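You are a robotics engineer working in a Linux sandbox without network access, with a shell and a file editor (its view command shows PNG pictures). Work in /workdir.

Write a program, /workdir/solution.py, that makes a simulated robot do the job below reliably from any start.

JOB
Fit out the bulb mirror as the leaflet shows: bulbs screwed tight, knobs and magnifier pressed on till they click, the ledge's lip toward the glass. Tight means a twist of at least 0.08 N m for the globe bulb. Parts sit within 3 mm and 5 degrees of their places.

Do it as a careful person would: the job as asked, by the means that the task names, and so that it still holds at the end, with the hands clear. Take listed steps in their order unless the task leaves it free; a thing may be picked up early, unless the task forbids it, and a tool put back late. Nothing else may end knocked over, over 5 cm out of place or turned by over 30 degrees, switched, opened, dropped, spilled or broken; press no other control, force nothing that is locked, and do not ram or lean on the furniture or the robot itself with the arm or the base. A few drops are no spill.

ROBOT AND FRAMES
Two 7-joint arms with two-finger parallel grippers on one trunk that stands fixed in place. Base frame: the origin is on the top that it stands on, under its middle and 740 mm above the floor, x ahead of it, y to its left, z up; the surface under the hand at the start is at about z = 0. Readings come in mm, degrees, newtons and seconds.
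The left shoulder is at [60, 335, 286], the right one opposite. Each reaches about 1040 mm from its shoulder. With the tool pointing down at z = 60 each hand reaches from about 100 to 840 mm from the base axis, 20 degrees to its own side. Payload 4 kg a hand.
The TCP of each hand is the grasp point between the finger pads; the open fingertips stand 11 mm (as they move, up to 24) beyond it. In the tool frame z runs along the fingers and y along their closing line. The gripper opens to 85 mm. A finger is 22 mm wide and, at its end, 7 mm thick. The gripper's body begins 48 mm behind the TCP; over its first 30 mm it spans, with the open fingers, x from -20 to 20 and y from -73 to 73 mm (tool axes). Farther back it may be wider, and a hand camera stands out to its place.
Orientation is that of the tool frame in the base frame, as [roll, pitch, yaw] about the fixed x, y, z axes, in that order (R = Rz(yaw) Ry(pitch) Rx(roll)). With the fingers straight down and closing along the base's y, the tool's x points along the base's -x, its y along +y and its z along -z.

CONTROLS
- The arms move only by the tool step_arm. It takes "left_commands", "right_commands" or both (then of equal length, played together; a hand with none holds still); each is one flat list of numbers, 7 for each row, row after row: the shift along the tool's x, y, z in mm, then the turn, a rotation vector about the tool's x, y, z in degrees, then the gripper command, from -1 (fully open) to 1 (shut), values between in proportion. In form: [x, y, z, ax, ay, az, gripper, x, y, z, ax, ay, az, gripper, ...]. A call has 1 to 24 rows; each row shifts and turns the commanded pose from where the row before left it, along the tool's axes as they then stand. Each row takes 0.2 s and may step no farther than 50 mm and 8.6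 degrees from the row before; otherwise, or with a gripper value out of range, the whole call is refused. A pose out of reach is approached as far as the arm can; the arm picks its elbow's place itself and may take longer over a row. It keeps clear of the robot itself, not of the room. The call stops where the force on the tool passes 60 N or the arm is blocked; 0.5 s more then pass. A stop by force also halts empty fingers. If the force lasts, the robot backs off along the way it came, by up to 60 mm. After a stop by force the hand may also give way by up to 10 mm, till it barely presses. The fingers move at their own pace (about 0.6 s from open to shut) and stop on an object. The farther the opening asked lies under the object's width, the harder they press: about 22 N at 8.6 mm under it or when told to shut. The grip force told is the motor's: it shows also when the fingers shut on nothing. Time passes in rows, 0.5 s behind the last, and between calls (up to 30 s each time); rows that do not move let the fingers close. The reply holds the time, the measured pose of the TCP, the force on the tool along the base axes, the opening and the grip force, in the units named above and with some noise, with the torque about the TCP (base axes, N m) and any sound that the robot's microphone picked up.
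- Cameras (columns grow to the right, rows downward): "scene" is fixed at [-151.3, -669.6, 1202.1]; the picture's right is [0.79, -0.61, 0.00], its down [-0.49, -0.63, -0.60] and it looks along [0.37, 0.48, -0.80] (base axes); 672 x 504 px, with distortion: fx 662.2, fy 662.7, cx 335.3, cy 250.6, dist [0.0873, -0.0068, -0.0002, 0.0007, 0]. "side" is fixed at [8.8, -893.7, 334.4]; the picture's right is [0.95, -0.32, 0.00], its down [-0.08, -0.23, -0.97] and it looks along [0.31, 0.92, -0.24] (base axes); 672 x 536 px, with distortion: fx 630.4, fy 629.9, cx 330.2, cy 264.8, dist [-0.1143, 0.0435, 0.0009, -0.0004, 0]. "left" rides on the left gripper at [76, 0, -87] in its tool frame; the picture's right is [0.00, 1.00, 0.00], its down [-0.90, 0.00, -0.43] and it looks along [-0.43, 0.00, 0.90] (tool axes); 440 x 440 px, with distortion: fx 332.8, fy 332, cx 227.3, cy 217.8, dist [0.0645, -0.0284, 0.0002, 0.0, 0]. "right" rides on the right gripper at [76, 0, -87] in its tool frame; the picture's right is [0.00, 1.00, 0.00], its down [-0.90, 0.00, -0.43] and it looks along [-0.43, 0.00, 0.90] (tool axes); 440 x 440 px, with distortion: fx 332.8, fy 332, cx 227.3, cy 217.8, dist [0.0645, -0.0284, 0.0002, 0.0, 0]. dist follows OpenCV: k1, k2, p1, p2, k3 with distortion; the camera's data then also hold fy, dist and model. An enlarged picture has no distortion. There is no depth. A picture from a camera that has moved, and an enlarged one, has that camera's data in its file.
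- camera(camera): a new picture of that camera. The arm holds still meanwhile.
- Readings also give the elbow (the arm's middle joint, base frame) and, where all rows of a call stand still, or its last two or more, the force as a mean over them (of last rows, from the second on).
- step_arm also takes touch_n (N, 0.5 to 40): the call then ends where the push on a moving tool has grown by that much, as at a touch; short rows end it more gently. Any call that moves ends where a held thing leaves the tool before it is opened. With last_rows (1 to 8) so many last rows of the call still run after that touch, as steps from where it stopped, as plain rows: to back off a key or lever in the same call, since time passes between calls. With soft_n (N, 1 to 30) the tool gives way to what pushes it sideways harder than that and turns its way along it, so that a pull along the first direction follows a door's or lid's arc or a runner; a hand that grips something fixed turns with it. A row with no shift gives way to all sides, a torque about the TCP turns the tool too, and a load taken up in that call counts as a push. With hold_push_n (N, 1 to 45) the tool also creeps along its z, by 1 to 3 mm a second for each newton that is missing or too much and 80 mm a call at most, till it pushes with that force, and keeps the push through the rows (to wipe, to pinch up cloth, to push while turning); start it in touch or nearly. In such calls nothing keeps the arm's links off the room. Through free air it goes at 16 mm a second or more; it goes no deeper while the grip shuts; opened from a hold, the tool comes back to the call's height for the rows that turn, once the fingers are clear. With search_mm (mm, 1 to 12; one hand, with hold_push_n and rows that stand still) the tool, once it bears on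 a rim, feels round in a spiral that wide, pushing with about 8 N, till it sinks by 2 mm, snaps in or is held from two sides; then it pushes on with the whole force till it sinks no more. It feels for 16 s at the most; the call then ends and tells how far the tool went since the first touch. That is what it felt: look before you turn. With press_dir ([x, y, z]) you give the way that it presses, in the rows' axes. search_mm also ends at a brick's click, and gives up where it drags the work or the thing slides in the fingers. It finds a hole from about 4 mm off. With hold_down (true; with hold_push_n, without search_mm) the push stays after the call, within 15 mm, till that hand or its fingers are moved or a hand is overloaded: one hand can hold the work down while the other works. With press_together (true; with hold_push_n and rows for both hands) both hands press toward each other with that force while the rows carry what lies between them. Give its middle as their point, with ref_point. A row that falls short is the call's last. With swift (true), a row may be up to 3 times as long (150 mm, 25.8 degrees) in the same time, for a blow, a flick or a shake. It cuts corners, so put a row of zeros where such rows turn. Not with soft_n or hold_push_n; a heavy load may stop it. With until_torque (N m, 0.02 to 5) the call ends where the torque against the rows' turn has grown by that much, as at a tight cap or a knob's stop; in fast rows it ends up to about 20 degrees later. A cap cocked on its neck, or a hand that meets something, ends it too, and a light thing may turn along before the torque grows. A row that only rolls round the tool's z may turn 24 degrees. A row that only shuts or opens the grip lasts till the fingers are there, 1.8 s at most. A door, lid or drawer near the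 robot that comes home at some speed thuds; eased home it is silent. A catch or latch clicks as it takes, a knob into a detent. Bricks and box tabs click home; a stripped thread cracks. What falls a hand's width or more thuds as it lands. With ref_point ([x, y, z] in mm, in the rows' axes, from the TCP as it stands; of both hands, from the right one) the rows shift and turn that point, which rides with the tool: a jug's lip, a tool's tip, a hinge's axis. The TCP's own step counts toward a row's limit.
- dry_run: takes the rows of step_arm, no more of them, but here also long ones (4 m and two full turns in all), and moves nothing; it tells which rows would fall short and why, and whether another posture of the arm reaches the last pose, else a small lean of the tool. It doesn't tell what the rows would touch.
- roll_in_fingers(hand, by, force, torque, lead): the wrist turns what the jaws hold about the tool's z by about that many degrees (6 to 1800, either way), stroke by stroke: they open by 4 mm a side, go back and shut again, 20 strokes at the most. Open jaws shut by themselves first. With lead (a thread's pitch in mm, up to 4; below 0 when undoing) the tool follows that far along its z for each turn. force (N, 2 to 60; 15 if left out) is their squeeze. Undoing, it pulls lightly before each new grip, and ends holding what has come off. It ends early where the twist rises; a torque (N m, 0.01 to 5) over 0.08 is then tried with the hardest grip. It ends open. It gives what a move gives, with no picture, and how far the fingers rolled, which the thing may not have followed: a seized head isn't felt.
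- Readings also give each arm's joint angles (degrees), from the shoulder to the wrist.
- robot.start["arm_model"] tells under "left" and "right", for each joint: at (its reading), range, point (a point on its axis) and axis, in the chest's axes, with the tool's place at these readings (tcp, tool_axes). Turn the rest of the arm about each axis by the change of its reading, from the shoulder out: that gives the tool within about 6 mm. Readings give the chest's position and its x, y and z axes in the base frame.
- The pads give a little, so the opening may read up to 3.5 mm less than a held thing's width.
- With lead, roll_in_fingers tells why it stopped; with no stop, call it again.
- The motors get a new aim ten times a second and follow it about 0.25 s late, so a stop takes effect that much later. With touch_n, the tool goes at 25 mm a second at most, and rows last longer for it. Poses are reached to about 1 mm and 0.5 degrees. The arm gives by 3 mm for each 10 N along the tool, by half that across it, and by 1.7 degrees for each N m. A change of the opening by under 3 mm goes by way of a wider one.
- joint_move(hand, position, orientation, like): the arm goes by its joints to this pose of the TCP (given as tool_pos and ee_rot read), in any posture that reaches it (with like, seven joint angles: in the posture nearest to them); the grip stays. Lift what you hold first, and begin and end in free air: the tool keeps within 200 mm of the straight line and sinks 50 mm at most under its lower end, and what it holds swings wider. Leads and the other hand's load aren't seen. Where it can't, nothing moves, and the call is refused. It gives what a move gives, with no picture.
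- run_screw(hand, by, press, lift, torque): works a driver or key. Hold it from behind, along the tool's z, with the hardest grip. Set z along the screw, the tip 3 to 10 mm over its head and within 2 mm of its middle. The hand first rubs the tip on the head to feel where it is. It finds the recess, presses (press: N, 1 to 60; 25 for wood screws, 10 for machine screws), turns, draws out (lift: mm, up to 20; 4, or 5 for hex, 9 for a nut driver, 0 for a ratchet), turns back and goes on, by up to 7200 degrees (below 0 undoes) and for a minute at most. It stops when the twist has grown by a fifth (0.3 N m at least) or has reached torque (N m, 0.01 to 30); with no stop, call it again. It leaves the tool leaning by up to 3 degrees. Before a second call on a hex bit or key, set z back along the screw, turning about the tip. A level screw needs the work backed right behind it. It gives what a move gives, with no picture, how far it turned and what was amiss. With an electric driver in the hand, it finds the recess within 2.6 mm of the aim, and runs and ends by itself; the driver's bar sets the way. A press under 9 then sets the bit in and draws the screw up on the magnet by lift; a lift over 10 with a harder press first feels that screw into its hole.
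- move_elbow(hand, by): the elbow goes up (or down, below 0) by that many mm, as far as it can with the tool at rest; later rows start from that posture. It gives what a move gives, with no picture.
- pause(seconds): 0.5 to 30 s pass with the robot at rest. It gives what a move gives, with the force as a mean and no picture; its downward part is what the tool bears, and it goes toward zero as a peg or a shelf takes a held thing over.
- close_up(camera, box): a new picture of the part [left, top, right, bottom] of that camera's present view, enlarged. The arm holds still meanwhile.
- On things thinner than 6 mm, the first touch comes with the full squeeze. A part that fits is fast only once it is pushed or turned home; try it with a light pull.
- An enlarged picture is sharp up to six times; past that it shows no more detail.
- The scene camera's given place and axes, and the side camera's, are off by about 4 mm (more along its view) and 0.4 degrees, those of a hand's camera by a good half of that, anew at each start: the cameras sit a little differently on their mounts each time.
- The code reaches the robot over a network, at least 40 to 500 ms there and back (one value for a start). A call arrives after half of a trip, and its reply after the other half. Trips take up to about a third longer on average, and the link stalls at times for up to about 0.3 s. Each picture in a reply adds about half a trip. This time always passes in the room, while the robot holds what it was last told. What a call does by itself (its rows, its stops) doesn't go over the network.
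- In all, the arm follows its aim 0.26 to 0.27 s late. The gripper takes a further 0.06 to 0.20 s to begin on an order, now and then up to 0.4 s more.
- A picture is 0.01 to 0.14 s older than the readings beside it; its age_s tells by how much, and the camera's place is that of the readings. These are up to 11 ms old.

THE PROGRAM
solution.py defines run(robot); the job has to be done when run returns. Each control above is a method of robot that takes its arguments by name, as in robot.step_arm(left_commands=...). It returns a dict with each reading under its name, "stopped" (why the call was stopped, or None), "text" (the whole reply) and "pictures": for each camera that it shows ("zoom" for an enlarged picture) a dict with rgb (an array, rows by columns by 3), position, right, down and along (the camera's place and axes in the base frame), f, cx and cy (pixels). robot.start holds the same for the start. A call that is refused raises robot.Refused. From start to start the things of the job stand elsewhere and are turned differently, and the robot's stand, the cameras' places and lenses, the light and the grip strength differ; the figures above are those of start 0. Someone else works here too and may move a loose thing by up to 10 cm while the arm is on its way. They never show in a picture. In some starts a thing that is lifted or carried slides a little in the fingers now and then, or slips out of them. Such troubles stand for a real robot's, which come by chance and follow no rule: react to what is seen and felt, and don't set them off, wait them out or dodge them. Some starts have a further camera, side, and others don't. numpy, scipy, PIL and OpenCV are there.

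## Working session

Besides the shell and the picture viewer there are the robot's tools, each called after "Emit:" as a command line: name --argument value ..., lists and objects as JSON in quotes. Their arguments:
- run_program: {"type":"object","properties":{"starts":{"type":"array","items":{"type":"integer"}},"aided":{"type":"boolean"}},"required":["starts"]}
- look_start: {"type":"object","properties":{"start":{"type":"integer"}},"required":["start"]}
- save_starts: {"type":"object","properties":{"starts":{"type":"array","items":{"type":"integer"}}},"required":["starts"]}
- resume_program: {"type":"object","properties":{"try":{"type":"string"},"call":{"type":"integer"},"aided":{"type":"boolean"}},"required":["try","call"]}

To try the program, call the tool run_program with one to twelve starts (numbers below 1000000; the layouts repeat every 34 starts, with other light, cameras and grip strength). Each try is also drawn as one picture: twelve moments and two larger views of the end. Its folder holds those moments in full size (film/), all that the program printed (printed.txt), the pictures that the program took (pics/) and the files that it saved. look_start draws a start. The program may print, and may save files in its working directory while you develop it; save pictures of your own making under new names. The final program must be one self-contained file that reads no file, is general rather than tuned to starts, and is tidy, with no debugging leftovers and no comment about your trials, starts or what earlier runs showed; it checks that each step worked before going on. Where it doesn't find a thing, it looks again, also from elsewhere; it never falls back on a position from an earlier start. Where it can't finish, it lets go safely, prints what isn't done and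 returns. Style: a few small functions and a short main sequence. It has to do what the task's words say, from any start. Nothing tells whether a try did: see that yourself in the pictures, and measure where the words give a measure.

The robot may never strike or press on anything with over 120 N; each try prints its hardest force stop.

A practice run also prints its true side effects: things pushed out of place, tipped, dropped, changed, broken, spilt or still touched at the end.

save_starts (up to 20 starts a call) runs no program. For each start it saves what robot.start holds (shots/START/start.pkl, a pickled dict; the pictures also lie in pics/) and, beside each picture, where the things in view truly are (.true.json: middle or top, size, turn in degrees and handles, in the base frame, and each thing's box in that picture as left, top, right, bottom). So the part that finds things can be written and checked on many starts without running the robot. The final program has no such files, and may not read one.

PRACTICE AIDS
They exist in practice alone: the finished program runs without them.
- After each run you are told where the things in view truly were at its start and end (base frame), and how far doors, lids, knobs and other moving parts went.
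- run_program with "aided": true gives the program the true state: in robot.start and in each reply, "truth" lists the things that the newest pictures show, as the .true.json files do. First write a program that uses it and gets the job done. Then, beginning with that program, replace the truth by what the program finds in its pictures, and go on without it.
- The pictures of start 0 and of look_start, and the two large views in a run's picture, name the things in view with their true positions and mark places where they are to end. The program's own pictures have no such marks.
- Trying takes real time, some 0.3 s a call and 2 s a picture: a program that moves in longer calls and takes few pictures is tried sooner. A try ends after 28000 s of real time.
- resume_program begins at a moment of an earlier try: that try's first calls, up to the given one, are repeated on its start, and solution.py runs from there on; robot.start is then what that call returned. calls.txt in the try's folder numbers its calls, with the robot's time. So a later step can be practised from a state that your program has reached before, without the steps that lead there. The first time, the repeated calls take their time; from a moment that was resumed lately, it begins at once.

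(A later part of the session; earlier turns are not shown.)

Emit:
run_program --starts '[4,31,11]' --aided true

```text
start 4: the program ran to its end; ended at 2174 s after 901 calls; force stops 0; side effects: none; picture: runs/013_start4/film.png
truly, at the start (base frame, mm): bulb mirror frame middle [358.0, -95.0, 29.0], turned -90.0 degrees; phone ledge middle [224.0, -388.0, 13.0], turned 73.0 degrees; globe bulb middle [333.0, 322.0, 41.0], turned -93.0 degrees; globe bulb middle [400.0, 314.0, 41.0], turned 17.0 degrees; globe bulb middle [323.0, 100.0, 41.0], turned 5.0 degrees; globe bulb middle [470.0, 299.0, 41.0], turned 78.0 degrees; globe bulb middle [228.0, 300.0, 41.0], turned -91.0 degrees; globe bulb middle [212.0, 169.0, 41.0], turned -25.0 degrees; dimmer knob middle [333.0, -454.0, 16.0], turned -122.0 degrees; dimmer knob middle [196.0, -189.0, 16.0], turned 133.0 degrees; round magnifier middle [322.0, -311.0, 15.0], turned 12.0 degrees; bulb mirror leaflet middle [643.0, -95.0, 133.0], turned -90.0 degrees; bulb holder middle [363.0, 195.0, 17.0], turned -90.0 degrees; blue work board middle [363.0, -95.0, 8.0], turned -90.0 degrees; dressing table light button middle [738.0, -530.0, 363.0], slid to -0.0 (shut 0.0, open 3.0)
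truly, at the end (base frame, mm): bulb mirror frame middle [358.0, -95.0, 29.0], turned -90.0 degrees; phone ledge middle [259.0, -95.0, 47.0], turned -90.0 degrees; globe bulb middle [368.0, -220.0, 59.0], turned 147.0 degrees; globe bulb middle [289.0, 31.0, 59.0], turned -146.0 degrees; globe bulb middle [448.0, -220.0, 59.0], turned -157.0 degrees; globe bulb middle [369.0, 30.0, 59.0], turned 78.0 degrees; globe bulb middle [449.0, 30.0, 59.0], turned -76.0 degrees; globe bulb middle [288.0, -219.0, 59.0], turned -159.0 degrees; dimmer knob middle [254.0, -19.0, 52.0], turned 14.0 degrees; dimmer knob middle [254.0, -169.0, 52.0], turned 4.0 degrees; round magnifier middle [428.0, -150.0, 51.0], turned -64.0 degrees; bulb holder middle [363.0, 195.0, 17.0], turned -90.0 degrees
truly, parts that move: dressing table light button slides from 0 (shut) to 3 (open) mm: -0 at the start, -0 to -0 on the way, -0 at the end
[190] Looking again, as the ledge had to be moved to get a grip on it.
[356] Looking again, as the right hand did not arrive: stopped in row 8 (right hand): the force on the tool changed by as much as was asked; the commanded pose now lies on the row's line, as far along as the tool got.
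[2174] The mirror is fitted out.

start 31: the program ran to its end; ended at 2038 s after 961 calls; force stops 0; side effects: none; picture: runs/013_start31/film.png
truly, at the start (base frame, mm): bulb mirror frame middle [358.0, -95.0, 29.0], turned -90.0 degrees; phone ledge middle [450.0, -493.0, 13.0], turned -112.0 degrees; globe bulb middle [287.0, 233.0, 45.0], turned -90.0 degrees; globe bulb middle [224.0, 246.0, 41.0], turned -4.0 degrees; globe bulb middle [436.0, 305.0, 41.0], turned 107.0 degrees; globe bulb middle [317.0, 322.0, 41.0], turned -79.0 degrees; globe bulb middle [363.0, 233.0, 45.0], turned -55.0 degrees; globe bulb middle [506.0, 251.0, 41.0], turned 89.0 degrees; dimmer knob middle [199.0, -292.0, 16.0], turned 37.0 degrees; dimmer knob middle [529.0, -470.0, 16.0], turned 20.0 degrees; round magnifier middle [350.0, -474.0, 15.0], turned -27.0 degrees; bulb mirror leaflet middle [643.0, -95.0, 133.0], turned -90.0 degrees; bulb holder middle [363.0, 195.0, 17.0], turned -90.0 degrees; blue work board middle [363.0, -95.0, 8.0], turned -90.0 degrees
truly, at the end (base frame, mm): bulb mirror frame middle [358.0, -95.0, 29.0], turned -90.0 degrees; phone ledge middle [148.0, -383.0, 3.0], turned 141.0 degrees; globe bulb middle [287.0, 233.0, 45.0], turned -90.0 degrees; globe bulb middle [224.0, 246.0, 41.0], turned -4.0 degrees; globe bulb middle [436.0, 305.0, 41.0], turned 107.0 degrees; globe bulb middle [317.0, 322.0, 41.0], turned -79.0 degrees; globe bulb middle [363.0, 233.0, 45.0], turned -55.0 degrees; globe bulb middle [506.0, 251.0, 41.0], turned 89.0 degrees; dimmer knob middle [199.0, -292.0, 16.0], turned 37.0 degrees; dimmer knob middle [529.0, -470.0, 16.0], turned 20.0 degrees; round magnifier middle [350.0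, -474.0, 15.0], turned -27.0 degrees; bulb holder middle [363.0, 195.0, 17.0], turned -90.0 degrees
[134] Looking again, as no ledge is to be seen that a hand can take.
[379] Looking again, as the left hand did not arrive: out of reach.
[389] While clearing the hands: joint_move was refused: it found no way there; nothing moved.
[390] While clearing the hands: joint_move was refused: it found no way there; nothing moved.
[433] Looking again, as joint_move was refused: it found no way there; nothing moved.
[434] While clearing the hands: joint_move was refused: it found no way there; nothing moved.
[470] Looking again, as joint_move was refused: it found no way there; nothing moved.
[472] While clearing the hands: joint_move was refused: it found no way there; nothing moved.
[653] Looking again, as no ledge is to be seen that a hand can take.
[842] Looking again, as no ledge is to be seen that a hand can take.
[1040] Looking again, as no ledge is to be seen that a hand can take.
[1228] Looking again, as no ledge is to be seen that a hand can take.
[1425] Looking again, as no ledge is to be seen that a hand can take.
[1623] Looking again, as no ledge is to be seen that a hand can take.
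[1823] Looking again, as no ledge is to be seen that a hand can take.
[2027] Looking again, as no ledge is to be seen that a hand can take.
[2038] Not done: the ledge, the left knob, the right knob, the magnifier, bulb 1, bulb 2, bulb 3, bulb 4, bulb 5, bulb 6.

start 11: the program ran to its end; ended at 3375 s after 1815 calls; force stops 0; side effects: none; picture: runs/013_start11/film.png
truly, at the start (base frame, mm): bulb mirror frame middle [300.0, 7.0, 29.0], turned 8.0 degrees; phone ledge middle [336.0, -337.0, 13.0], turned 82.0 degrees; globe bulb middle [164.0, 266.0, 41.0], turned 100.0 degrees; globe bulb middle [324.0, 466.0, 41.0], turned 126.0 degrees; globe bulb middle [178.0, 463.0, 41.0], turned -61.0 degrees; globe bulb middle [451.0, 444.0, 41.0], turned -128.0 degrees; globe bulb middle [282.0, 218.0, 41.0], turned -177.0 degrees; globe bulb middle [432.0, 295.0, 41.0], turned 59.0 degrees; dimmer knob middle [451.0, -294.0, 16.0], turned -169.0 degrees; dimmer knob middle [176.0, -250.0, 16.0], turned 115.0 degrees; round magnifier middle [270.0, -329.0, 15.0], turned 156.0 degrees; dressing table light button middle [688.0, -380.0, 363.0], slid to -0.0 (shut 0.0, open 3.0); bulb mirror leaflet middle [593.0, 55.0, 133.0], turned -90.0 degrees; bulb holder middle [313.0, 345.0, 17.0], turned -90.0 degrees; blue work board middle [313.0, 55.0, 8.0], turned -90.0 degrees; ceiling light button middle [688.0, -440.0, 363.0], slid to -0.0 (shut 0.0, open 3.0)
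truly, at the end (base frame, mm): bulb mirror frame middle [301.0, 7.0, 29.0], turned 8.0 degrees; phone ledge middle [314.0, -91.0, 47.0], turned 8.0 degrees; globe bulb middle [164.0, 266.0, 41.0], turned 100.0 degrees; globe bulb middle [324.0, 466.0, 41.0], turned 126.0 degrees; globe bulb middle [178.0, 463.0, 41.0], turned -61.0 degrees; globe bulb middle [451.0, 444.0, 41.0], turned -128.0 degrees; globe bulb middle [282.0, 218.0, 41.0], turned -177.0 degrees; globe bulb middle [432.0, 295.0, 41.0], turned 59.0 degrees; dimmer knob middle [451.0, -294.0, 16.0], turned -169.0 degrees; dimmer knob middle [176.0, -250.0, 16.0], turned 115.0 degrees; round magnifier middle [270.0, -329.0, 15.0], turned 156.0 degrees; bulb holder middle [313.0, 345.0, 17.0], turned -90.0 degrees; ceiling light button middle [688.0, -440.0, 363.0], slid to -0.0 (shut 0.0, open 3.0); dressing table light button middle [688.0, -380.0, 363.0], slid to -0.0 (shut 0.0, open 3.0)
truly, parts that move: dressing table light button slides from 0 (shut) to 3 (open) mm: -0 at the start, -0 to -0 on the way, -0 at the end; ceiling light button slides from 0 (shut) to 3 (open) mm: -0 at the start, -0 to -0 on the way, -0 at the end
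[272] Looking again, as the ledge does not go in.
[579] Looking again, as the ledge does not go in.
[888] Looking again, as the ledge does not go in.
[1132] Looking again, as the left hand missed the ledge.
[1366] Looking again, as the ledge slipped from the right hand.
[1656] Looking again, as the ledge does not go in.
[1966] Looking again, as the ledge does not go in.
[2284] Looking again, as the ledge does not go in.
[2596] Looking again, as the ledge does not go in.
[2903] Looking again, as the ledge does not go in.
[3190] Looking again, as the ledge does not sit right.
[3336] Looking again, as no ledge is to be seen that a hand can take.
[3375] Not done: the ledge, the left knob, the right knob, the magnifier, bulb 1, bulb 2, bulb 3, bulb 4, bulb 5, bulb 6.
```

```bash
cd /workdir; grep -v "^    #" runs/013_start4/log.txt | cut -c1-210 | sed -n '1,175p'
```

```text
> survey t=19 #4 
< survey cpu 42.5 
  mount left [-0.59,2.48,1.71,-0.13,-0.19,0.16]
  mount right [-0.43,2.40,3.05,0.06,0.01,-0.05]
  frame [363.6,-95.5,41.2]z[-0.00,0.00,1.00] yaw -89.9
  work board [360.4,-95.3,7.7]z[0.00,0.00,1.00] yaw -0.6
  leaflet [547.6,-95.3,4.7]z[-0.00,0.00,1.00] yaw 0.0
  bulb [470.6,298.5,57.9]z[-0.02,-0.01,1.00] yaw 0.6
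  bulb [333.6,321.3,58.0]z[0.01,-0.29,0.96] yaw -0.5
  bulb [400.6,313.4,58.3]z[0.01,-0.00,1.00] yaw -0.0
  bulb [228.7,299.4,58.1]z[0.13,-0.28,0.95] yaw 1.0
  knob [333.6,-454.3,19.1]z[0.05,0.15,0.99] yaw 48.4
  ledge [224.9,-388.1,10.8]z[-0.95,0.27,-0.11] yaw 74.0
  bulb [323.5,99.6,58.7]z[-0.01,-0.06,1.00] yaw 0.1
  magnifier [322.6,-311.1,16.3]z[0.02,-0.08,1.00] yaw 1.0
  bulb [212.8,168.2,58.6]z[0.11,-0.18,0.98] yaw 0.4
  knob [197.1,-189.6,16.5]z[-0.00,0.08,1.00] yaw 26.3
> fit_out t=122 #72 the ledge
> inspect t=122 #72 [224.9,-388.1,10.8]z[-0.95,0.27,-0.11]
< inspect cpu 2.0 ledge [224.4,-388.4,9.9]z[0.96,-0.29,0.02] T88.8 true [224.0, -388.0, 13.0] yaw 73.0 T90 err [0.3,-0.4,1.4]
> plan t=166 #81 
< plan cpu 0.3 ['r 5.4 lean19 rel70 move', 'r 6.3 lean29 rel60 move']
> pick_up t=166 #81 
  agreement[pick_up] 0.81 ledge [224.4,-388.4,9.9]z[0.96,-0.29,0.02] T88.8 true [224.0, -388.0, 13.0] yaw 73.0 T90 err [0.3,-0.4,1.4]
> set_down t=180 #90 
< fit_out TROUBLE the ledge had to be moved to get a grip on it
PRINT Looking again, as the ledge had to be moved to get a grip on it.
> clear_hands t=190 #95 
> survey t=196 #99 
< survey cpu 48.9 
  mount left [-0.74,1.53,2.65,-0.19,-0.21,0.18]
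  mount right [-0.83,1.62,4.04,0.04,0.04,0.06]
  frame [363.8,-95.4,40.1]z[-0.00,0.00,1.00] yaw -90.0
  work board [360.5,-94.8,6.4]z[0.00,0.00,1.00] yaw -0.6
  leaflet [547.6,-95.2,4.0]z[-0.00,0.00,1.00] yaw -0.1
  bulb [471.0,298.4,57.0]z[-0.01,-0.00,1.00] yaw 0.1
  ledge [267.7,-394.0,9.2]z[0.96,-0.29,0.06] yaw 73.4
  bulb [229.0,299.4,57.0]z[0.01,-0.01,1.00] yaw 0.4
  bulb [401.0,313.3,57.2]z[-0.00,-0.01,1.00] yaw 0.2
  knob [333.2,-455.0,17.2]z[-0.04,0.16,0.99] yaw 124.7
  bulb [334.1,321.2,57.1]z[0.02,-0.33,0.94] yaw 0.2
  bulb [213.2,168.4,57.7]z[0.12,-0.21,0.97] yaw 0.6
  magnifier [322.5,-311.3,15.3]z[0.03,-0.07,1.00] yaw 0.9
  bulb [323.9,99.5,57.1]z[0.01,-0.07,1.00] yaw 0.0
  knob [196.9,-189.4,15.1]z[0.07,0.08,0.99] yaw 26.3
> fit_out t=301 #167 the ledge
> inspect t=301 #167 [267.7,-394.0,9.2]z[0.96,-0.29,0.06]
< inspect cpu 2.2 ledge [267.6,-394.0,8.7]z[0.96,-0.29,0.01] T89.2 true [267.0, -394.0, 13.0] yaw 73.0 T90 err [0.5,-0.0,0.2]
> plan t=346 #176 
< plan cpu 0.5 ['r 4.6 lean9 rel80 hand', 'r 4.6 lean9 rel80 hand']
> pick_up t=346 #176 
  agreement[pick_up] 0.80 ledge [267.6,-394.0,8.7]z[0.96,-0.29,0.01] T89.2 true [267.0, -394.0, 13.0] yaw 73.0 T90 err [0.5,-0.0,0.2]
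< pick_up TROUBLE the right hand did not arrive: stopped in row 8 (right hand): the force on the tool changed by as much as was asked; the commanded pose now lies on the row's line, as far along as the tool got
< fit_out TROUBLE the right hand did not arrive: stopped in row 8 (right hand): the force on the tool changed by as much as was asked; the commanded pose now lies on the row's line, as far along as the tool got
PRINT Looking again, as the right hand did not arrive: stopped in row 8 (right hand): the force on the tool changed by as much as was asked; the commanded pose now lies on the row's line, as far along as the to
> clear_hands t=356 #182 
> survey t=363 #186 
< survey cpu 47.6 
  mount left [-1.02,1.18,3.25,-0.19,-0.16,0.21]
  mount right [-0.65,0.71,4.54,-0.04,0.03,0.04]
  frame [363.7,-95.5,39.4]z[-0.00,0.00,1.00] yaw -90.0
  work board [360.1,-95.4,6.4]z[0.00,0.00,1.00] yaw -0.7
  leaflet [547.5,-95.5,3.3]z[0.00,0.00,1.00] yaw -0.1
  bulb [470.7,298.4,56.0]z[-0.01,0.01,1.00] yaw 0.2
  ledge [241.7,-474.5,9.0]z[0.96,-0.28,0.05] yaw 73.8
  bulb [400.7,313.4,56.2]z[-0.01,-0.00,1.00] yaw -0.3
  bulb [228.7,299.4,56.3]z[0.02,-0.00,1.00] yaw -0.2
  bulb [333.7,321.4,56.3]z[0.03,-0.33,0.94] yaw -0.4
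  knob [333.8,-454.5,17.3]z[0.02,0.15,0.99] yaw 127.4
  magnifier [322.8,-311.3,15.0]z[0.01,-0.07,1.00] yaw -0.1
  bulb [213.2,168.2,57.3]z[0.13,-0.21,0.97] yaw 0.8
  bulb [323.7,99.5,56.8]z[-0.00,-0.04,1.00] yaw 0.0
  knob [197.0,-189.4,14.8]z[0.02,0.03,1.00] yaw 20.8
> fit_out t=468 #254 the ledge
> inspect t=468 #254 [241.7,-474.5,9.0]z[0.96,-0.28,0.05]
< inspect cpu 2.4 ledge [241.5,-474.8,8.0]z[0.96,-0.29,0.01] T89.4 true [241.0, -474.0, 13.0] yaw 73.0 T90 err [0.4,-0.7,-0.5]
> plan t=513 #263 
< plan cpu 0.5 ['r 4.8 lean9 rel80 hand', 'r 4.8 lean9 rel80 hand']
> pick_up t=513 #263 
  agreement[pick_up] 0.80 ledge [241.5,-474.8,8.0]z[0.96,-0.29,0.01] T89.4 true [241.0, -474.0, 13.0] yaw 73.0 T90 err [0.4,-0.7,-0.5]
> hand_over t=528 #273 
  fit[refit_load] ag=0.82 d=[-0.2,-1.2,-0.8,0.7,0.3,-0.0] ledge [240.0,-474.5,68.1]z[0.96,-0.28,-0.00] T90.0 true [240.0, -474.0, 74.0] yaw 73.0 T90 err [0.0,-0.5,-1.4]
  fit[refit_load] ag=0.76 d=[0.2,0.7,-1.4,0.3,-0.3,0.3] ledge [390.1,-3.6,199.5]z[-0.41,0.50,0.76] T40.4 true [392.0, -6.0, 204.0] yaw -140.0 T40 err [0.3,-0.2,-1.6]
> place t=553 #288 
  fit[refit_load] ag=0.41 d=[-1.4,0.3,-1.3,-0.3,1.5,0.6] ledge [255.3,-94.5,95.4]z[0.00,-0.02,1.00] T1.1 true [260.0, -96.0, 98.0] yaw -90.0 T2 err [-0.2,1.5,-2.6]
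  fit[refit_frame] ag=0.80 d=[0.3,0.4,-0.0,0.0,-0.0,-0.1] frame [364.1,-95.8,39.4]z[-0.00,0.00,1.00] T0.1 true [358.0, -95.0, 29.0] yaw -90.0 T0 err [1.1,-0.8,-0.6]
> insert t=566 #295 [259.1,-97.2,75.1]z[0.01,-0.02,-1.00]
< insert cpu 0.1 in=True off=[-0.3,1.2,-2.6]
> check t=587 #309 
  fit[check] ag=0.49 d=[0.4,0.2,-0.8,0.2,-0.1,0.8] ledge [255.3,-95.8,46.0]z[-0.00,0.00,1.00] T0.3 true [259.0, -95.0, 47.0] yaw -90.0 T0 err [0.8,-0.8,-0.9]
  fit[refit_frame] ag=0.88 d=[-0.4,-0.4,0.5,0.0,-0.1,0.2] frame [363.7,-95.4,39.9]z[-0.00,0.00,1.00] T0.2 true [358.0, -95.0, 29.0] yaw -90.0 T0 err [0.7,-0.4,-0.1]
< check cpu 2.1 
< fit_out cpu 6.9 DONE the ledge
> fit_out t=616 #322 the left knob
> inspect t=616 #322 [333.8,-454.5,17.3]z[0.02,0.15,0.99]
< inspect cpu 1.7 knob [333.8,-454.6,15.6]z[-0.00,-0.01,1.00] T0.4 true [333.0, -454.0, 16.0] yaw -122.0 T0 err [0.8,-0.6,-0.4]
> plan t=630 #331 
< plan cpu 2.0 ['r 0.7 lean0 rel0 direct', 'r 0.7 lean0 rel0 direct']
> pick_up t=630 #331 
  agreement[pick_up] 0.71 knob [333.8,-454.6,15.6]z[-0.00,-0.01,1.00] T0.4 true [333.0, -454.0, 16.0] yaw -122.0 T0 err [0.8,-0.6,-0.4]
> place t=646 #341 
  fit[refit_load] ag=0.54 d=[-0.1,0.6,1.6,0.6,0.4,0.0] knob [256.5,-20.5,97.8]z[-0.01,-0.01,1.00] T0.7 true [256.0, -22.0, 97.0] yaw 15.0 T0 err [0.5,1.5,0.8]
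  fit[refit_frame] ag=0.81 d=[-0.3,0.2,0.0,-0.0,0.0,-0.0] frame [364.0,-95.1,39.9]z[-0.00,0.00,1.00] T0.2 true [358.0, -95.0, 29.0] yaw -90.0 T0 err [1.0,-0.1,-0.1]
> insert t=655 #347 [254.9,-19.7,68.5]z[-0.01,-0.01,-1.00]
< insert cpu 0.0 in=True off=[0.2,1.0,1.7]
> check t=663 #352 
  fit[check] ag=0.81 d=[0.3,-0.0,-0.2,0.0,0.3,0.7] knob [254.9,-20.4,51.4]z[-0.00,-0.00,1.00] T0.1 true [254.0, -20.0, 52.0] yaw 15.0 T0 err [0.9,-0.4,-0.6]
  fit[refit_frame] ag=0.84 d=[0.4,0.1,-0.1,0.1,0.1,0.0] frame [364.1,-95.5,39.8]z[-0.00,0.00,1.00] T0.1 true [358.0, -95.0, 29.0] yaw -90.0 T0 err [1.1,-0.5,-0.2]
< check cpu 1.5 
< fit_out cpu 6.3 DONE the left knob
> fit_out t=682 #362 the right knob
> inspect t=682 #362 [197.0,-189.4,14.8]z[0.02,0.03,1.00]
< inspect cpu 1.2 knob [196.8,-189.6,15.3]z[-0.00,-0.01,1.00] T0.4 true [196.0, -189.0, 16.0] yaw 133.0 T0 err [0.8,-0.6,-0.7]
> plan t=696 #371 
< plan cpu 1.2 ['l 2.5 lean0 rel0 direct', 'l 2.6 lean0 rel0 direct']
> pick_up t=696 #371 
  agreement[pick_up] 0.59 knob [196.8,-189.6,15.3]z[-0.00,-0.01,1.00] T0.4 true [196.0, -189.0, 16.0] yaw 133.0 T0 err [0.8,-0.6,-0.7]
> place t=716 #383 
  fit[refit_load] ag=0.53 d=[-0.3,-0.3,1.5,-0.1,-0.1,-0.0] knob [255.0,-173.3,97.9]z[0.00,-0.00,1.00] T0.1 true [255.0, -172.0, 97.0] yaw 5.0 T0 err [0.0,-1.3,0.9]
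  fit[refit_frame] ag=0.81 d=[0.7,0.2,-0.3,0.0,0.0,-0.0] frame [364.3,-96.1,39.5]z[-0.00,0.00,1.00] T0.1 true [358.0, -95.0, 29.0] yaw -90.0 T0 err [1.3,-1.2,-0.5]
> insert t=724 #388 [255.7,-170.0,69.2]z[0.00,-0.00,-1.00]
< insert cpu 0.0 in=True off=[-1.5,0.3,1.6]
> check t=736 #396 
  fit[check] ag=0.80 d=[-0.6,-0.4,-0.1,-0.3,-0.2,-0.3] knob [254.9,-170.6,51.2]z[0.00,0.00,1.00] T0.3 true [254.0, -170.0, 52.0] yaw 5.0 T0 err [0.9,-0.6,-0.8]
  fit[refit_frame] ag=0.89 d=[-0.5,-0.3,0.1,0.0,-0.1,0.1] frame [363.9,-95.7,39.7]z[-0.00,0.00,1.00] T0.2 true [358.0, -95.0, 29.0] yaw -90.0 T0 err [0.9,-0.7,-0.4]
< check cpu 1.3 
< fit_out cpu 5.3 DONE the right knob
> fit_out t=754 #406 the magnifier
> inspect t=754 #406 [322.8,-311.3,15.0]z[0.01,-0.07,1.00]
< inspect cpu 1.4 magnifier [322.7,-311.3,15.0]z[-0.00,-0.00,1.00] T0.2 true [322.0, -311.0, 15.0] yaw 12.0 T0 err [0.7,-0.3,0.0]
> plan t=764 #413 
< plan cpu 1.4 ['r 0.5 lean0 rel0 direct', 'r 0.5 lean0 rel0 direct']
> pick_up t=764 #413 
  agreement[pick_up] 0.90 magnifier [322.7,-311.3,15.0]z[-0.00,-0.00,1.00] T0.2 true [322.0, -311.0, 15.0] yaw 12.0 T0 err [0.7,-0.3,0.0]
> place t=782 #423 
  fit[refit_load] ag=0.88 d=[1.1,1.1,0.6,0.2,-0.2,0.0] magnifier [430.2,-151.0,94.7]z[-0.01,0.01,1.00] T0.5 true [429.0, -150.0, 94.0] yaw -64.0 T0 err [1.2,-1.0,0.7]
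  fit[refit_frame] ag=0.82 d=[-0.4,0.1,0.1,-0.1,0.0,-0.1] frame [364.1,-95.3,39.8]z[-0.00,0.00,1.00] T0.1 true [358.0, -95.0, 29.0] yaw -90.0 T0 err [1.1,-0.3,-0.2]
> insert t=787 #427 [427.8,-149.6,65.8]z[-0.00,0.00,-1.00]
< insert cpu 0.0 in=True off=[0.3,-0.5,0.5]
> check t=796 #433 
  fit[check] ag=0.90 d=[0.2,-0.3,0.1,-0.2,-0.1,-0.4] magnifier [428.7,-150.5,51.0]z[0.00,0.00,1.00] T0.2 true [428.0, -150.0, 51.0] yaw -64.0 T0 err [0.7,-0.5,0.0]
  fit[refit_frame] ag=0.94 d=[0.4,-0.4,-0.1,0.0,0.1,0.1] frame [363.7,-95.7,39.7]z[-0.00,-0.00,1.00] T0.1 true [358.0, -95.0, 29.0] yaw -90.0 T0 err [0.7,-0.7,-0.3]
< check cpu 1.3 
< fit_out cpu 4.9 DONE the magnifier
> fit_out t=810 #441 bulb 1
> inspect t=810 #441 [470.7,298.4,56.0]z[-0.01,0.01,1.00]
< inspect cpu 2.5 bulb [470.5,298.2,57.2]z[0.01,-0.02,1.00] T1.1 true [470.0, 299.0, 41.0] yaw 78.0 T0 err [0.3,-0.5,0.2]
> plan t=835 #453 
< plan cpu 3.0 ['l 0.1 lean1 rel0 direct', 'l 0.1 lean1 rel0 direct']
> pick_up t=835 #453 
  agreement[pick_up] 0.80 bulb [470.5,298.2,57.2]z[0.01,-0.02,1.00] T1.1 true [470.0, 299.0, 41.0] yaw 78.0 T0 err [0.3,-0.5,0.2]
> place t=854 #463 
  fit[refit_load] ag=0.66 d=[-0.1,0.8,-0.6,0.2,0.0,0.0] bulb [369.9,27.4,126.6]z[-0.00,0.00,1.00] T0.1 true [369.0, 27.0, 111.0] yaw 77.0 T1 err [1.0,0.4,-0.4]
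  fit[refit_frame] ag=0.79 d=[-0.1,-0.1,-0.2,-0.0,-0.0,-0.1] frame [363.6,-95.6,39.5]z[-0.00,0.00,1.00] T0.1 true [358.0, -95.0, 29.0] yaw -90.0 T0 err [0.6,-0.6,-0.5]
> insert t=858 #467 [368.8,28.6,84.5]z[-0.00,-0.01,-1.00]
< insert cpu 0.0 in=True off=[-0.1,0.4,8.2]
> screw t=867 #473 
> check t=1012 #504 
  fit[check] ag=0.70 d=[0.3,-0.2,0.7,-0.1,-0.2,-0.0] bulb [368.4,29.1,75.7]z[0.00,0.00,1.00] T0.2 true [368.0, 30.0, 59.0] yaw 78.0 T0 err [0.4,-1.0,0.7]
  fit[refit_frame] ag=0.86 d=[0.2,-0.0,0.6,0.0,-0.0,0.1] frame [363.6,-95.8,40.1]z[-0.00,0.00,1.00] T0.1 true [358.0, -95.0, 29.0] yaw -90.0 T0 err [0.6,-0.8,0.1]
< check cpu 1.7 
< fit_out cpu 9.5 DONE bulb 1
> fit_out t=1030 #513 bulb 2
> inspect t=1030 #513 [400.7,313.4,56.2]z[-0.01,-0.00,1.00]
< inspect cpu 2.2 bulb [400.7,313.3,57.3]z[0.01,-0.00,1.00] T0.7 true [400.0, 314.0, 41.0] yaw 17.0 T0 err [0.5,-0.7,0.3]
> plan t=1043 #521 
< plan cpu 2.9 ['l 0.2 lean1 rel0 direct', 'l 0.2 lean1 rel0 direct']
> pick_up t=1043 #521 
  agreement[pick_up] 0.77 bulb [400.7,313.3,57.3]z[0.01,-0.00,1.00] T0.7 true [400.0, 314.0, 41.0] yaw 17.0 T0 err [0.5,-0.7,0.3]
> place t=1060 #530 
  fit[refit_load] ag=0.58 d=[-1.2,0.3,-0.6,0.2,5.4,-0.0] bulb [289.6,31.0,129.4]z[-0.02,-0.09,1.00] T5.3 true [289.0, 31.0, 114.0] yaw -89.0 T1 err [0.9,1.4,-0.5]
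  fit[refit_frame] ag=0.68 d=[-0.1,1.2,-0.0,0.0,-0.0,0.4] frame [364.8,-95.7,40.0]z[-0.00,0.00,1.00] T0.1 true [358.0, -95.0, 29.0] yaw -90.0 T0 err [1.8,-0.7,0.0]
> insert t=1065 #534 [288.4,28.1,84.0]z[-0.03,-0.09,-1.00]
< insert cpu 0.0 in=True off=[-0.4,2.0,8.0]
> screw t=1079 #541 
```

```bash
cd /workdir && grep -n "" runs/013_start4/log.txt | sed -n '/#167 the ledge/,/#182/p' | cut -c1-330; echo; sed -n '/> pick_up t=513/,/> check t=587/p' runs/013_start4/log.txt | cut -c1-330
```

```text
167:> fit_out t=301 #167 the ledge
168:> inspect t=301 #167 [267.7,-394.0,9.2]z[0.96,-0.29,0.06]
169:    #168 331.9 r step_1  p=[290.5,-531.3,301.4] r=[-179.8,0.1,-34.9] F=[0.3,-0.1,0.5] w=84.8 J=[-35,1,6,107,-0,72,7] 
170:    #170 337.9 l step_24  p=[287.5,529.0,300.9] r=[-179.9,-0.1,35.3] F=[0.3,-0.3,-0.1] w=85.5 J=[-27,-0,14,108,0,72,6] 
171:    #172 340.9 r step_10  p=[324.9,-408.9,165.1] r=[179.7,15.3,-15.1] F=[0.2,0.1,0.0] w=84.8 J=[-21,19,-6,116,3,61,-2] 
172:    #173 340.9 r close  p=[324.9,-408.9,165.1] r=[179.7,15.3,-15.1] F=[0.2,0.1,0.0] w=84.8 J=[-21,19,-6,116,3,61,-2] 
173:    #175 345.6 r step_18  p=[237.9,-444.6,164.6] r=[-179.9,15.0,-120.1] F=[-0.2,0.5,-0.9] w=84.8 J=[-38,4,17,137,-20,48,-51] 
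174:    #176 345.6 r close  p=[237.9,-444.6,164.6] r=[-179.9,15.0,-120.1] F=[-0.2,0.5,-0.9] w=84.8 J=[-38,4,17,137,-20,48,-51] 
175:< inspect cpu 2.2 ledge [267.6,-394.0,8.7]z[0.96,-0.29,0.01] T89.2 true [267.0, -394.0, 13.0] yaw 73.0 T90 err [0.5,-0.0,0.2]
176:> plan t=346 #176 
177:< plan cpu 0.5 ['r 4.6 lean9 rel80 hand', 'r 4.6 lean9 rel80 hand']
178:> pick_up t=346 #176 
179:    #178 351.9 r step_19  p=[282.1,-398.5,98.1] r=[179.9,9.2,-16.9] F=[0.6,-0.6,0.2] w=84.8 J=[-19,19,-2,134,1,36,-1] 
180:    #179 351.9 r close  p=[282.1,-398.5,98.1] r=[179.9,9.2,-16.9] F=[0.6,-0.6,0.2] w=84.8 J=[-19,19,-2,134,1,36,-1] 
181:  agreement[pick_up] 0.80 ledge [267.6,-394.0,8.7]z[0.96,-0.29,0.01] T89.2 true [267.0, -394.0, 13.0] yaw 73.0 T90 err [0.5,-0.0,0.2]
182:    #180 352.8 r step_1  p=[282.4,-398.6,98.2] r=[179.9,9.1,-16.9] F=[0.6,-0.3,0.2] w=84.8 J=[-19,19,-2,134,1,36,-1] 
183:    #181 353.6 r step_1  p=[281.5,-397.6,64.4] r=[179.9,9.2,-16.9] F=[0.2,-0.3,0.7] w=84.8 J=[-20,25,-3,136,3,28,-3] 
184:    #182 356.1 r step_8 {'touch_n': 4} p=[283.0,-400.3,31.0] r=[179.7,9.1,-16.9] F=[-0.1,0.7,1.1] w=84.8 J=[-19,32,-2,137,4,21,-4] ["stopped in row 8 (right hand): the force on the tool changed by as much as was asked; the commanded pose now lies on the row's line,as far along as t"]

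> pick_up t=513 #263 
    #265 519.1 r step_19  p=[258.2,-480.8,95.7] r=[179.9,9.9,-16.6] F=[-0.6,-0.3,1.0] w=84.8 J=[-22,21,14,131,-3,37,22] 
    #266 519.1 r close  p=[258.2,-480.8,95.7] r=[179.9,9.9,-16.6] F=[-0.6,-0.3,1.0] w=84.8 J=[-22,21,14,131,-3,37,22] 
  agreement[pick_up] 0.80 ledge [241.5,-474.8,8.0]z[0.96,-0.29,0.01] T89.4 true [241.0, -474.0, 13.0] yaw 73.0 T90 err [0.4,-0.7,-0.5]
    #267 520.0 r step_1  p=[258.0,-480.7,96.1] r=[179.9,9.7,-16.8] F=[0.6,-0.5,-0.6] w=84.8 J=[-23,21,14,132,-3,37,22] 
    #268 521.0 r step_1  p=[254.8,-478.5,66.1] r=[179.8,9.2,-16.8] F=[1.0,0.6,0.2] w=84.8 J=[-24,26,13,134,-5,30,24] 
    #269 523.1 r step_8 {'touch_n': 4} p=[255.2,-476.9,29.7] r=[179.7,9.2,-16.8] F=[0.7,-0.1,-0.8] w=84.8 J=[-26,32,10,136,-7,21,25] 
    #270 524.0 r step_1  p=[257.0,-479.4,27.0] r=[179.8,9.4,-16.5] F=[-0.9,0.6,0.4] w=84.8 J=[-26,33,10,135,-7,21,25] 
    #271 524.8 r step_1  p=[256.0,-478.8,25.9] r=[179.8,9.4,-16.5] F=[0.0,-0.1,0.6] w=84.8 J=[-26,33,10,136,-7,21,25] 
    #272 526.5 r step_1  p=[256.0,-478.7,26.1] r=[179.8,9.4,-16.5] F=[-0.7,-0.2,-0.3] w=69.9 J=[-26,33,10,136,-7,21,25] 
    #273 527.9 r step_4  p=[255.2,-478.7,87.4] r=[179.9,9.4,-16.5] F=[-0.2,0.3,-0.7] w=69.9 J=[-23,22,14,133,-3,35,23] 
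> hand_over t=528 #273 
    #274 527.9 r close  p=[255.2,-478.7,87.4] r=[179.9,9.4,-16.5] F=[-0.2,0.3,-0.7] w=69.9 J=[-23,22,14,133,-3,35,23] 
  fit[refit_load] ag=0.82 d=[-0.2,-1.2,-0.8,0.7,0.3,-0.0] ledge [240.0,-474.5,68.1]z[0.96,-0.28,-0.00] T90.0 true [240.0, -474.0, 74.0] yaw 73.0 T90 err [0.0,-0.5,-1.4]
    #275 529.4 l step_1  p=[290.8,529.8,302.2] r=[-180.0,-0.1,35.0] F=[-0.4,-0.7,-0.3] w=30.9 J=[-26,0,15,107,-0,72,6] 
    #277 535.2 r step_24  p=[410.9,-70.5,217.5] r=[-169.8,-34.8,108.3] F=[0.8,-0.3,-0.6] w=69.9 J=[-5,34,-29,94,-20,67,100] 
    #278 536.6 r step_4  p=[392.0,-6.0,224.6] r=[179.8,-40.6,130.0] F=[-0.3,-0.3,-0.7] w=69.9 J=[-2,39,-36,90,-20,66,110] 
    #280 542.4 l step_24  p=[339.7,90.7,323.8] r=[-141.3,-2.2,-133.4] F=[0.6,1.0,0.2] w=30.9 J=[25,-15,-6,129,-21,30,116] 
    #281 543.4 l step_2  p=[327.4,75.8,323.8] r=[-140.2,-0.4,-140.3] F=[-0.9,0.3,-0.1] w=30.9 J=[30,-15,-3,130,-24,29,124] 
    #282 543.4 r close  p=[392.1,-6.0,224.6] r=[179.9,-40.6,129.9] F=[-0.4,0.1,-0.2] w=69.9 J=[-2,39,-36,90,-20,66,110] 
  fit[refit_load] ag=0.76 d=[0.2,0.7,-1.4,0.3,-0.3,0.3] ledge [390.1,-3.6,199.5]z[-0.41,0.50,0.76] T40.4 true [392.0, -6.0, 204.0] yaw -140.0 T40 err [0.3,-0.2,-1.6]
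    #283 544.9 l step_3  p=[361.2,31.2,255.0] r=[-139.9,-0.3,-140.2] F=[-0.8,-0.3,-0.5] w=30.9 J=[40,-0,1,134,-45,10,142] 
    #284 547.4 l step_9 {'touch_n': 5} p=[381.8,8.0,225.1] r=[-139.5,-0.1,-139.9] F=[-1.7,0.3,0.1] w=30.9 J=[2,12,-44,132,-77,-3,175] 
    #285 548.2 l step_1  p=[380.4,7.7,223.0] r=[-139.7,-0.1,-139.9] F=[0.2,0.1,0.2] w=30.9 J=[2,12,-45,132,-76,-4,174] 
    #286 549.4 l step_1  p=[380.2,6.8,222.6] r=[-139.7,-0.1,-140.0] F=[-0.9,-1.6,3.6] w=13.0 J=[3,12,-44,132,-77,-4,175] 
    #287 551.2 r step_1  p=[391.5,-4.6,223.2] r=[179.9,-39.8,129.9] F=[-0.3,0.5,0.4] w=84.8 J=[-1,38,-36,90,-20,66,110] 
    #288 553.2 r step_6  p=[447.8,-69.9,324.3] r=[-179.9,-40.3,129.8] F=[0.0,0.0,0.2] w=84.8 J=[-8,37,-36,72,-18,89,108] 
> place t=553 #288 
    #290 559.1 r step_24  p=[303.9,-517.9,298.3] r=[-178.1,0.6,-28.2] F=[0.3,-0.4,0.7] w=84.8 J=[-33,2,6,106,-2,73,12] 
    #291 560.1 r step_2  p=[291.4,-529.5,300.5] r=[179.7,-0.1,-34.9] F=[1.2,0.1,-0.1] w=84.8 J=[-34,1,7,107,0,72,6] 
    #293 565.7 l step_19  p=[259.5,-96.8,123.6] r=[180.0,-0.2,-90.2] F=[0.3,0.0,0.4] w=13.0 J=[92,38,43,98,-31,56,53] 
    #294 565.7 l close  p=[259.5,-96.8,123.6] r=[180.0,-0.2,-90.2] F=[0.3,0.0,0.4] w=13.0 J=[92,38,43,98,-31,56,53] 
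  fit[refit_load] ag=0.41 d=[-1.4,0.3,-1.3,-0.3,1.5,0.6] ledge [255.3,-94.5,95.4]z[0.00,-0.02,1.00] T1.1 true [260.0, -96.0, 98.0] yaw -90.0 T2 err [-0.2,1.5,-2.6]
    #295 565.7 l close  p=[259.5,-96.8,123.6] r=[180.0,-0.2,-90.2] F=[0.3,0.0,0.4] w=13.0 J=[92,38,43,98,-31,56,53] 
  fit[refit_frame] ag=0.80 d=[0.3,0.4,-0.0,0.0,-0.0,-0.1] frame [364.1,-95.8,39.4]z[-0.00,0.00,1.00] T0.1 true [358.0, -95.0, 29.0] yaw -90.0 T0 err [1.1,-0.8,-0.6]
> insert t=566 #295 [259.1,-97.2,75.1]z[0.01,-0.02,-1.00]
    #296 567.2 l step_3  p=[258.8,-97.4,95.3] r=[-179.4,-1.0,-90.7] F=[-0.2,0.7,0.1] w=13.0 J=[91,40,41,101,-33,50,55] 
    #297 568.0 l step_1  p=[258.7,-96.5,93.9] r=[-179.8,-1.4,-90.7] F=[0.0,0.8,-0.1] w=13.0 J=[90,40,40,101,-34,50,56] 
    #298 568.9 l step_1  p=[260.1,-97.1,94.3] r=[-179.7,-1.5,-90.7] F=[0.6,-0.1,0.7] w=13.0 J=[90,40,40,101,-34,50,56] 
    #299 569.6 l step_1  p=[258.1,-97.2,93.9] r=[-179.7,-1.4,-91.2] F=[-0.3,0.4,0.0] w=13.0 J=[90,40,40,101,-34,50,56] 
    #300 570.5 l step_1  p=[259.7,-96.9,92.2] r=[-179.7,-1.5,-90.6] F=[0.4,1.0,0.4] w=13.0 J=[90,40,40,101,-34,49,56] 
    #301 571.3 l step_1  p=[259.2,-97.8,94.2] r=[-179.7,-1.5,-90.7] F=[-1.2,0.5,-0.3] w=13.0 J=[90,40,40,101,-34,50,56] 
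    #302 572.0 l step_1  p=[259.3,-97.8,94.2] r=[-179.4,-1.0,-90.7] F=[1.1,1.4,-0.6] w=13.0 J=[91,40,40,101,-33,50,55] 
    #303 572.9 l step_1  p=[258.5,-97.0,93.4] r=[-179.7,-1.5,-91.2] F=[-0.1,-0.1,-0.6] w=13.0 J=[90,40,40,102,-34,49,56] 
    #304 573.7 l step_1  p=[259.2,-97.6,93.4] r=[-179.7,-1.5,-90.7] F=[1.3,-0.4,-0.1] w=13.0 J=[90,40,40,101,-34,50,56] 
    #305 575.0 l step_8 {'touch_n': 4} p=[259.2,-97.3,89.9] r=[-179.7,-1.4,-90.7] F=[0.3,-0.8,0.8] w=13.0 J=[90,40,40,102,-34,49,56] ["stopped in row 4 (left hand): the force on the tool changed by as much as was asked; the commanded pose now lies on the row's line,as far along as th"]
    #306 582.4 l step_6 {'hold_push_n': 9,'search_mm': 4} p=[258.6,-96.0,72.7] r=[178.0,-1.2,-89.6] F=[-0.8,0.0,1.9] w=13.0 J=[86,42,36,101,-35,49,57] ['the left tool went since the first touch: [-0.7,1.5,-16.8]','stopped in row 6 (left hand): it sank and bears again,or is held from two sides; the commanded pose is now the measu
    #307 584.2 l step_6 {'hold_push_n': 10} p=[258.8,-96.0,72.5] r=[177.8,-1.3,-89.7] F=[-1.5,2.4,10.0] w=13.0 J=[86,42,36,101,-35,49,57] 
< insert cpu 0.1 in=True off=[-0.3,1.2,-2.6]
    #308 585.6 l step_1  p=[258.9,-95.9,72.6] r=[177.8,-1.3,-89.7] F=[0.5,-0.2,0.2] w=28.6 J=[86,42,36,101,-35,49,57] 
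    #309 587.0 l step_4  p=[259.3,-95.9,118.9] r=[177.8,-1.4,-89.7] F=[0.5,-0.3,-0.5] w=28.6 J=[88,37,38,99,-31,54,53] 
> check t=587 #309 
```

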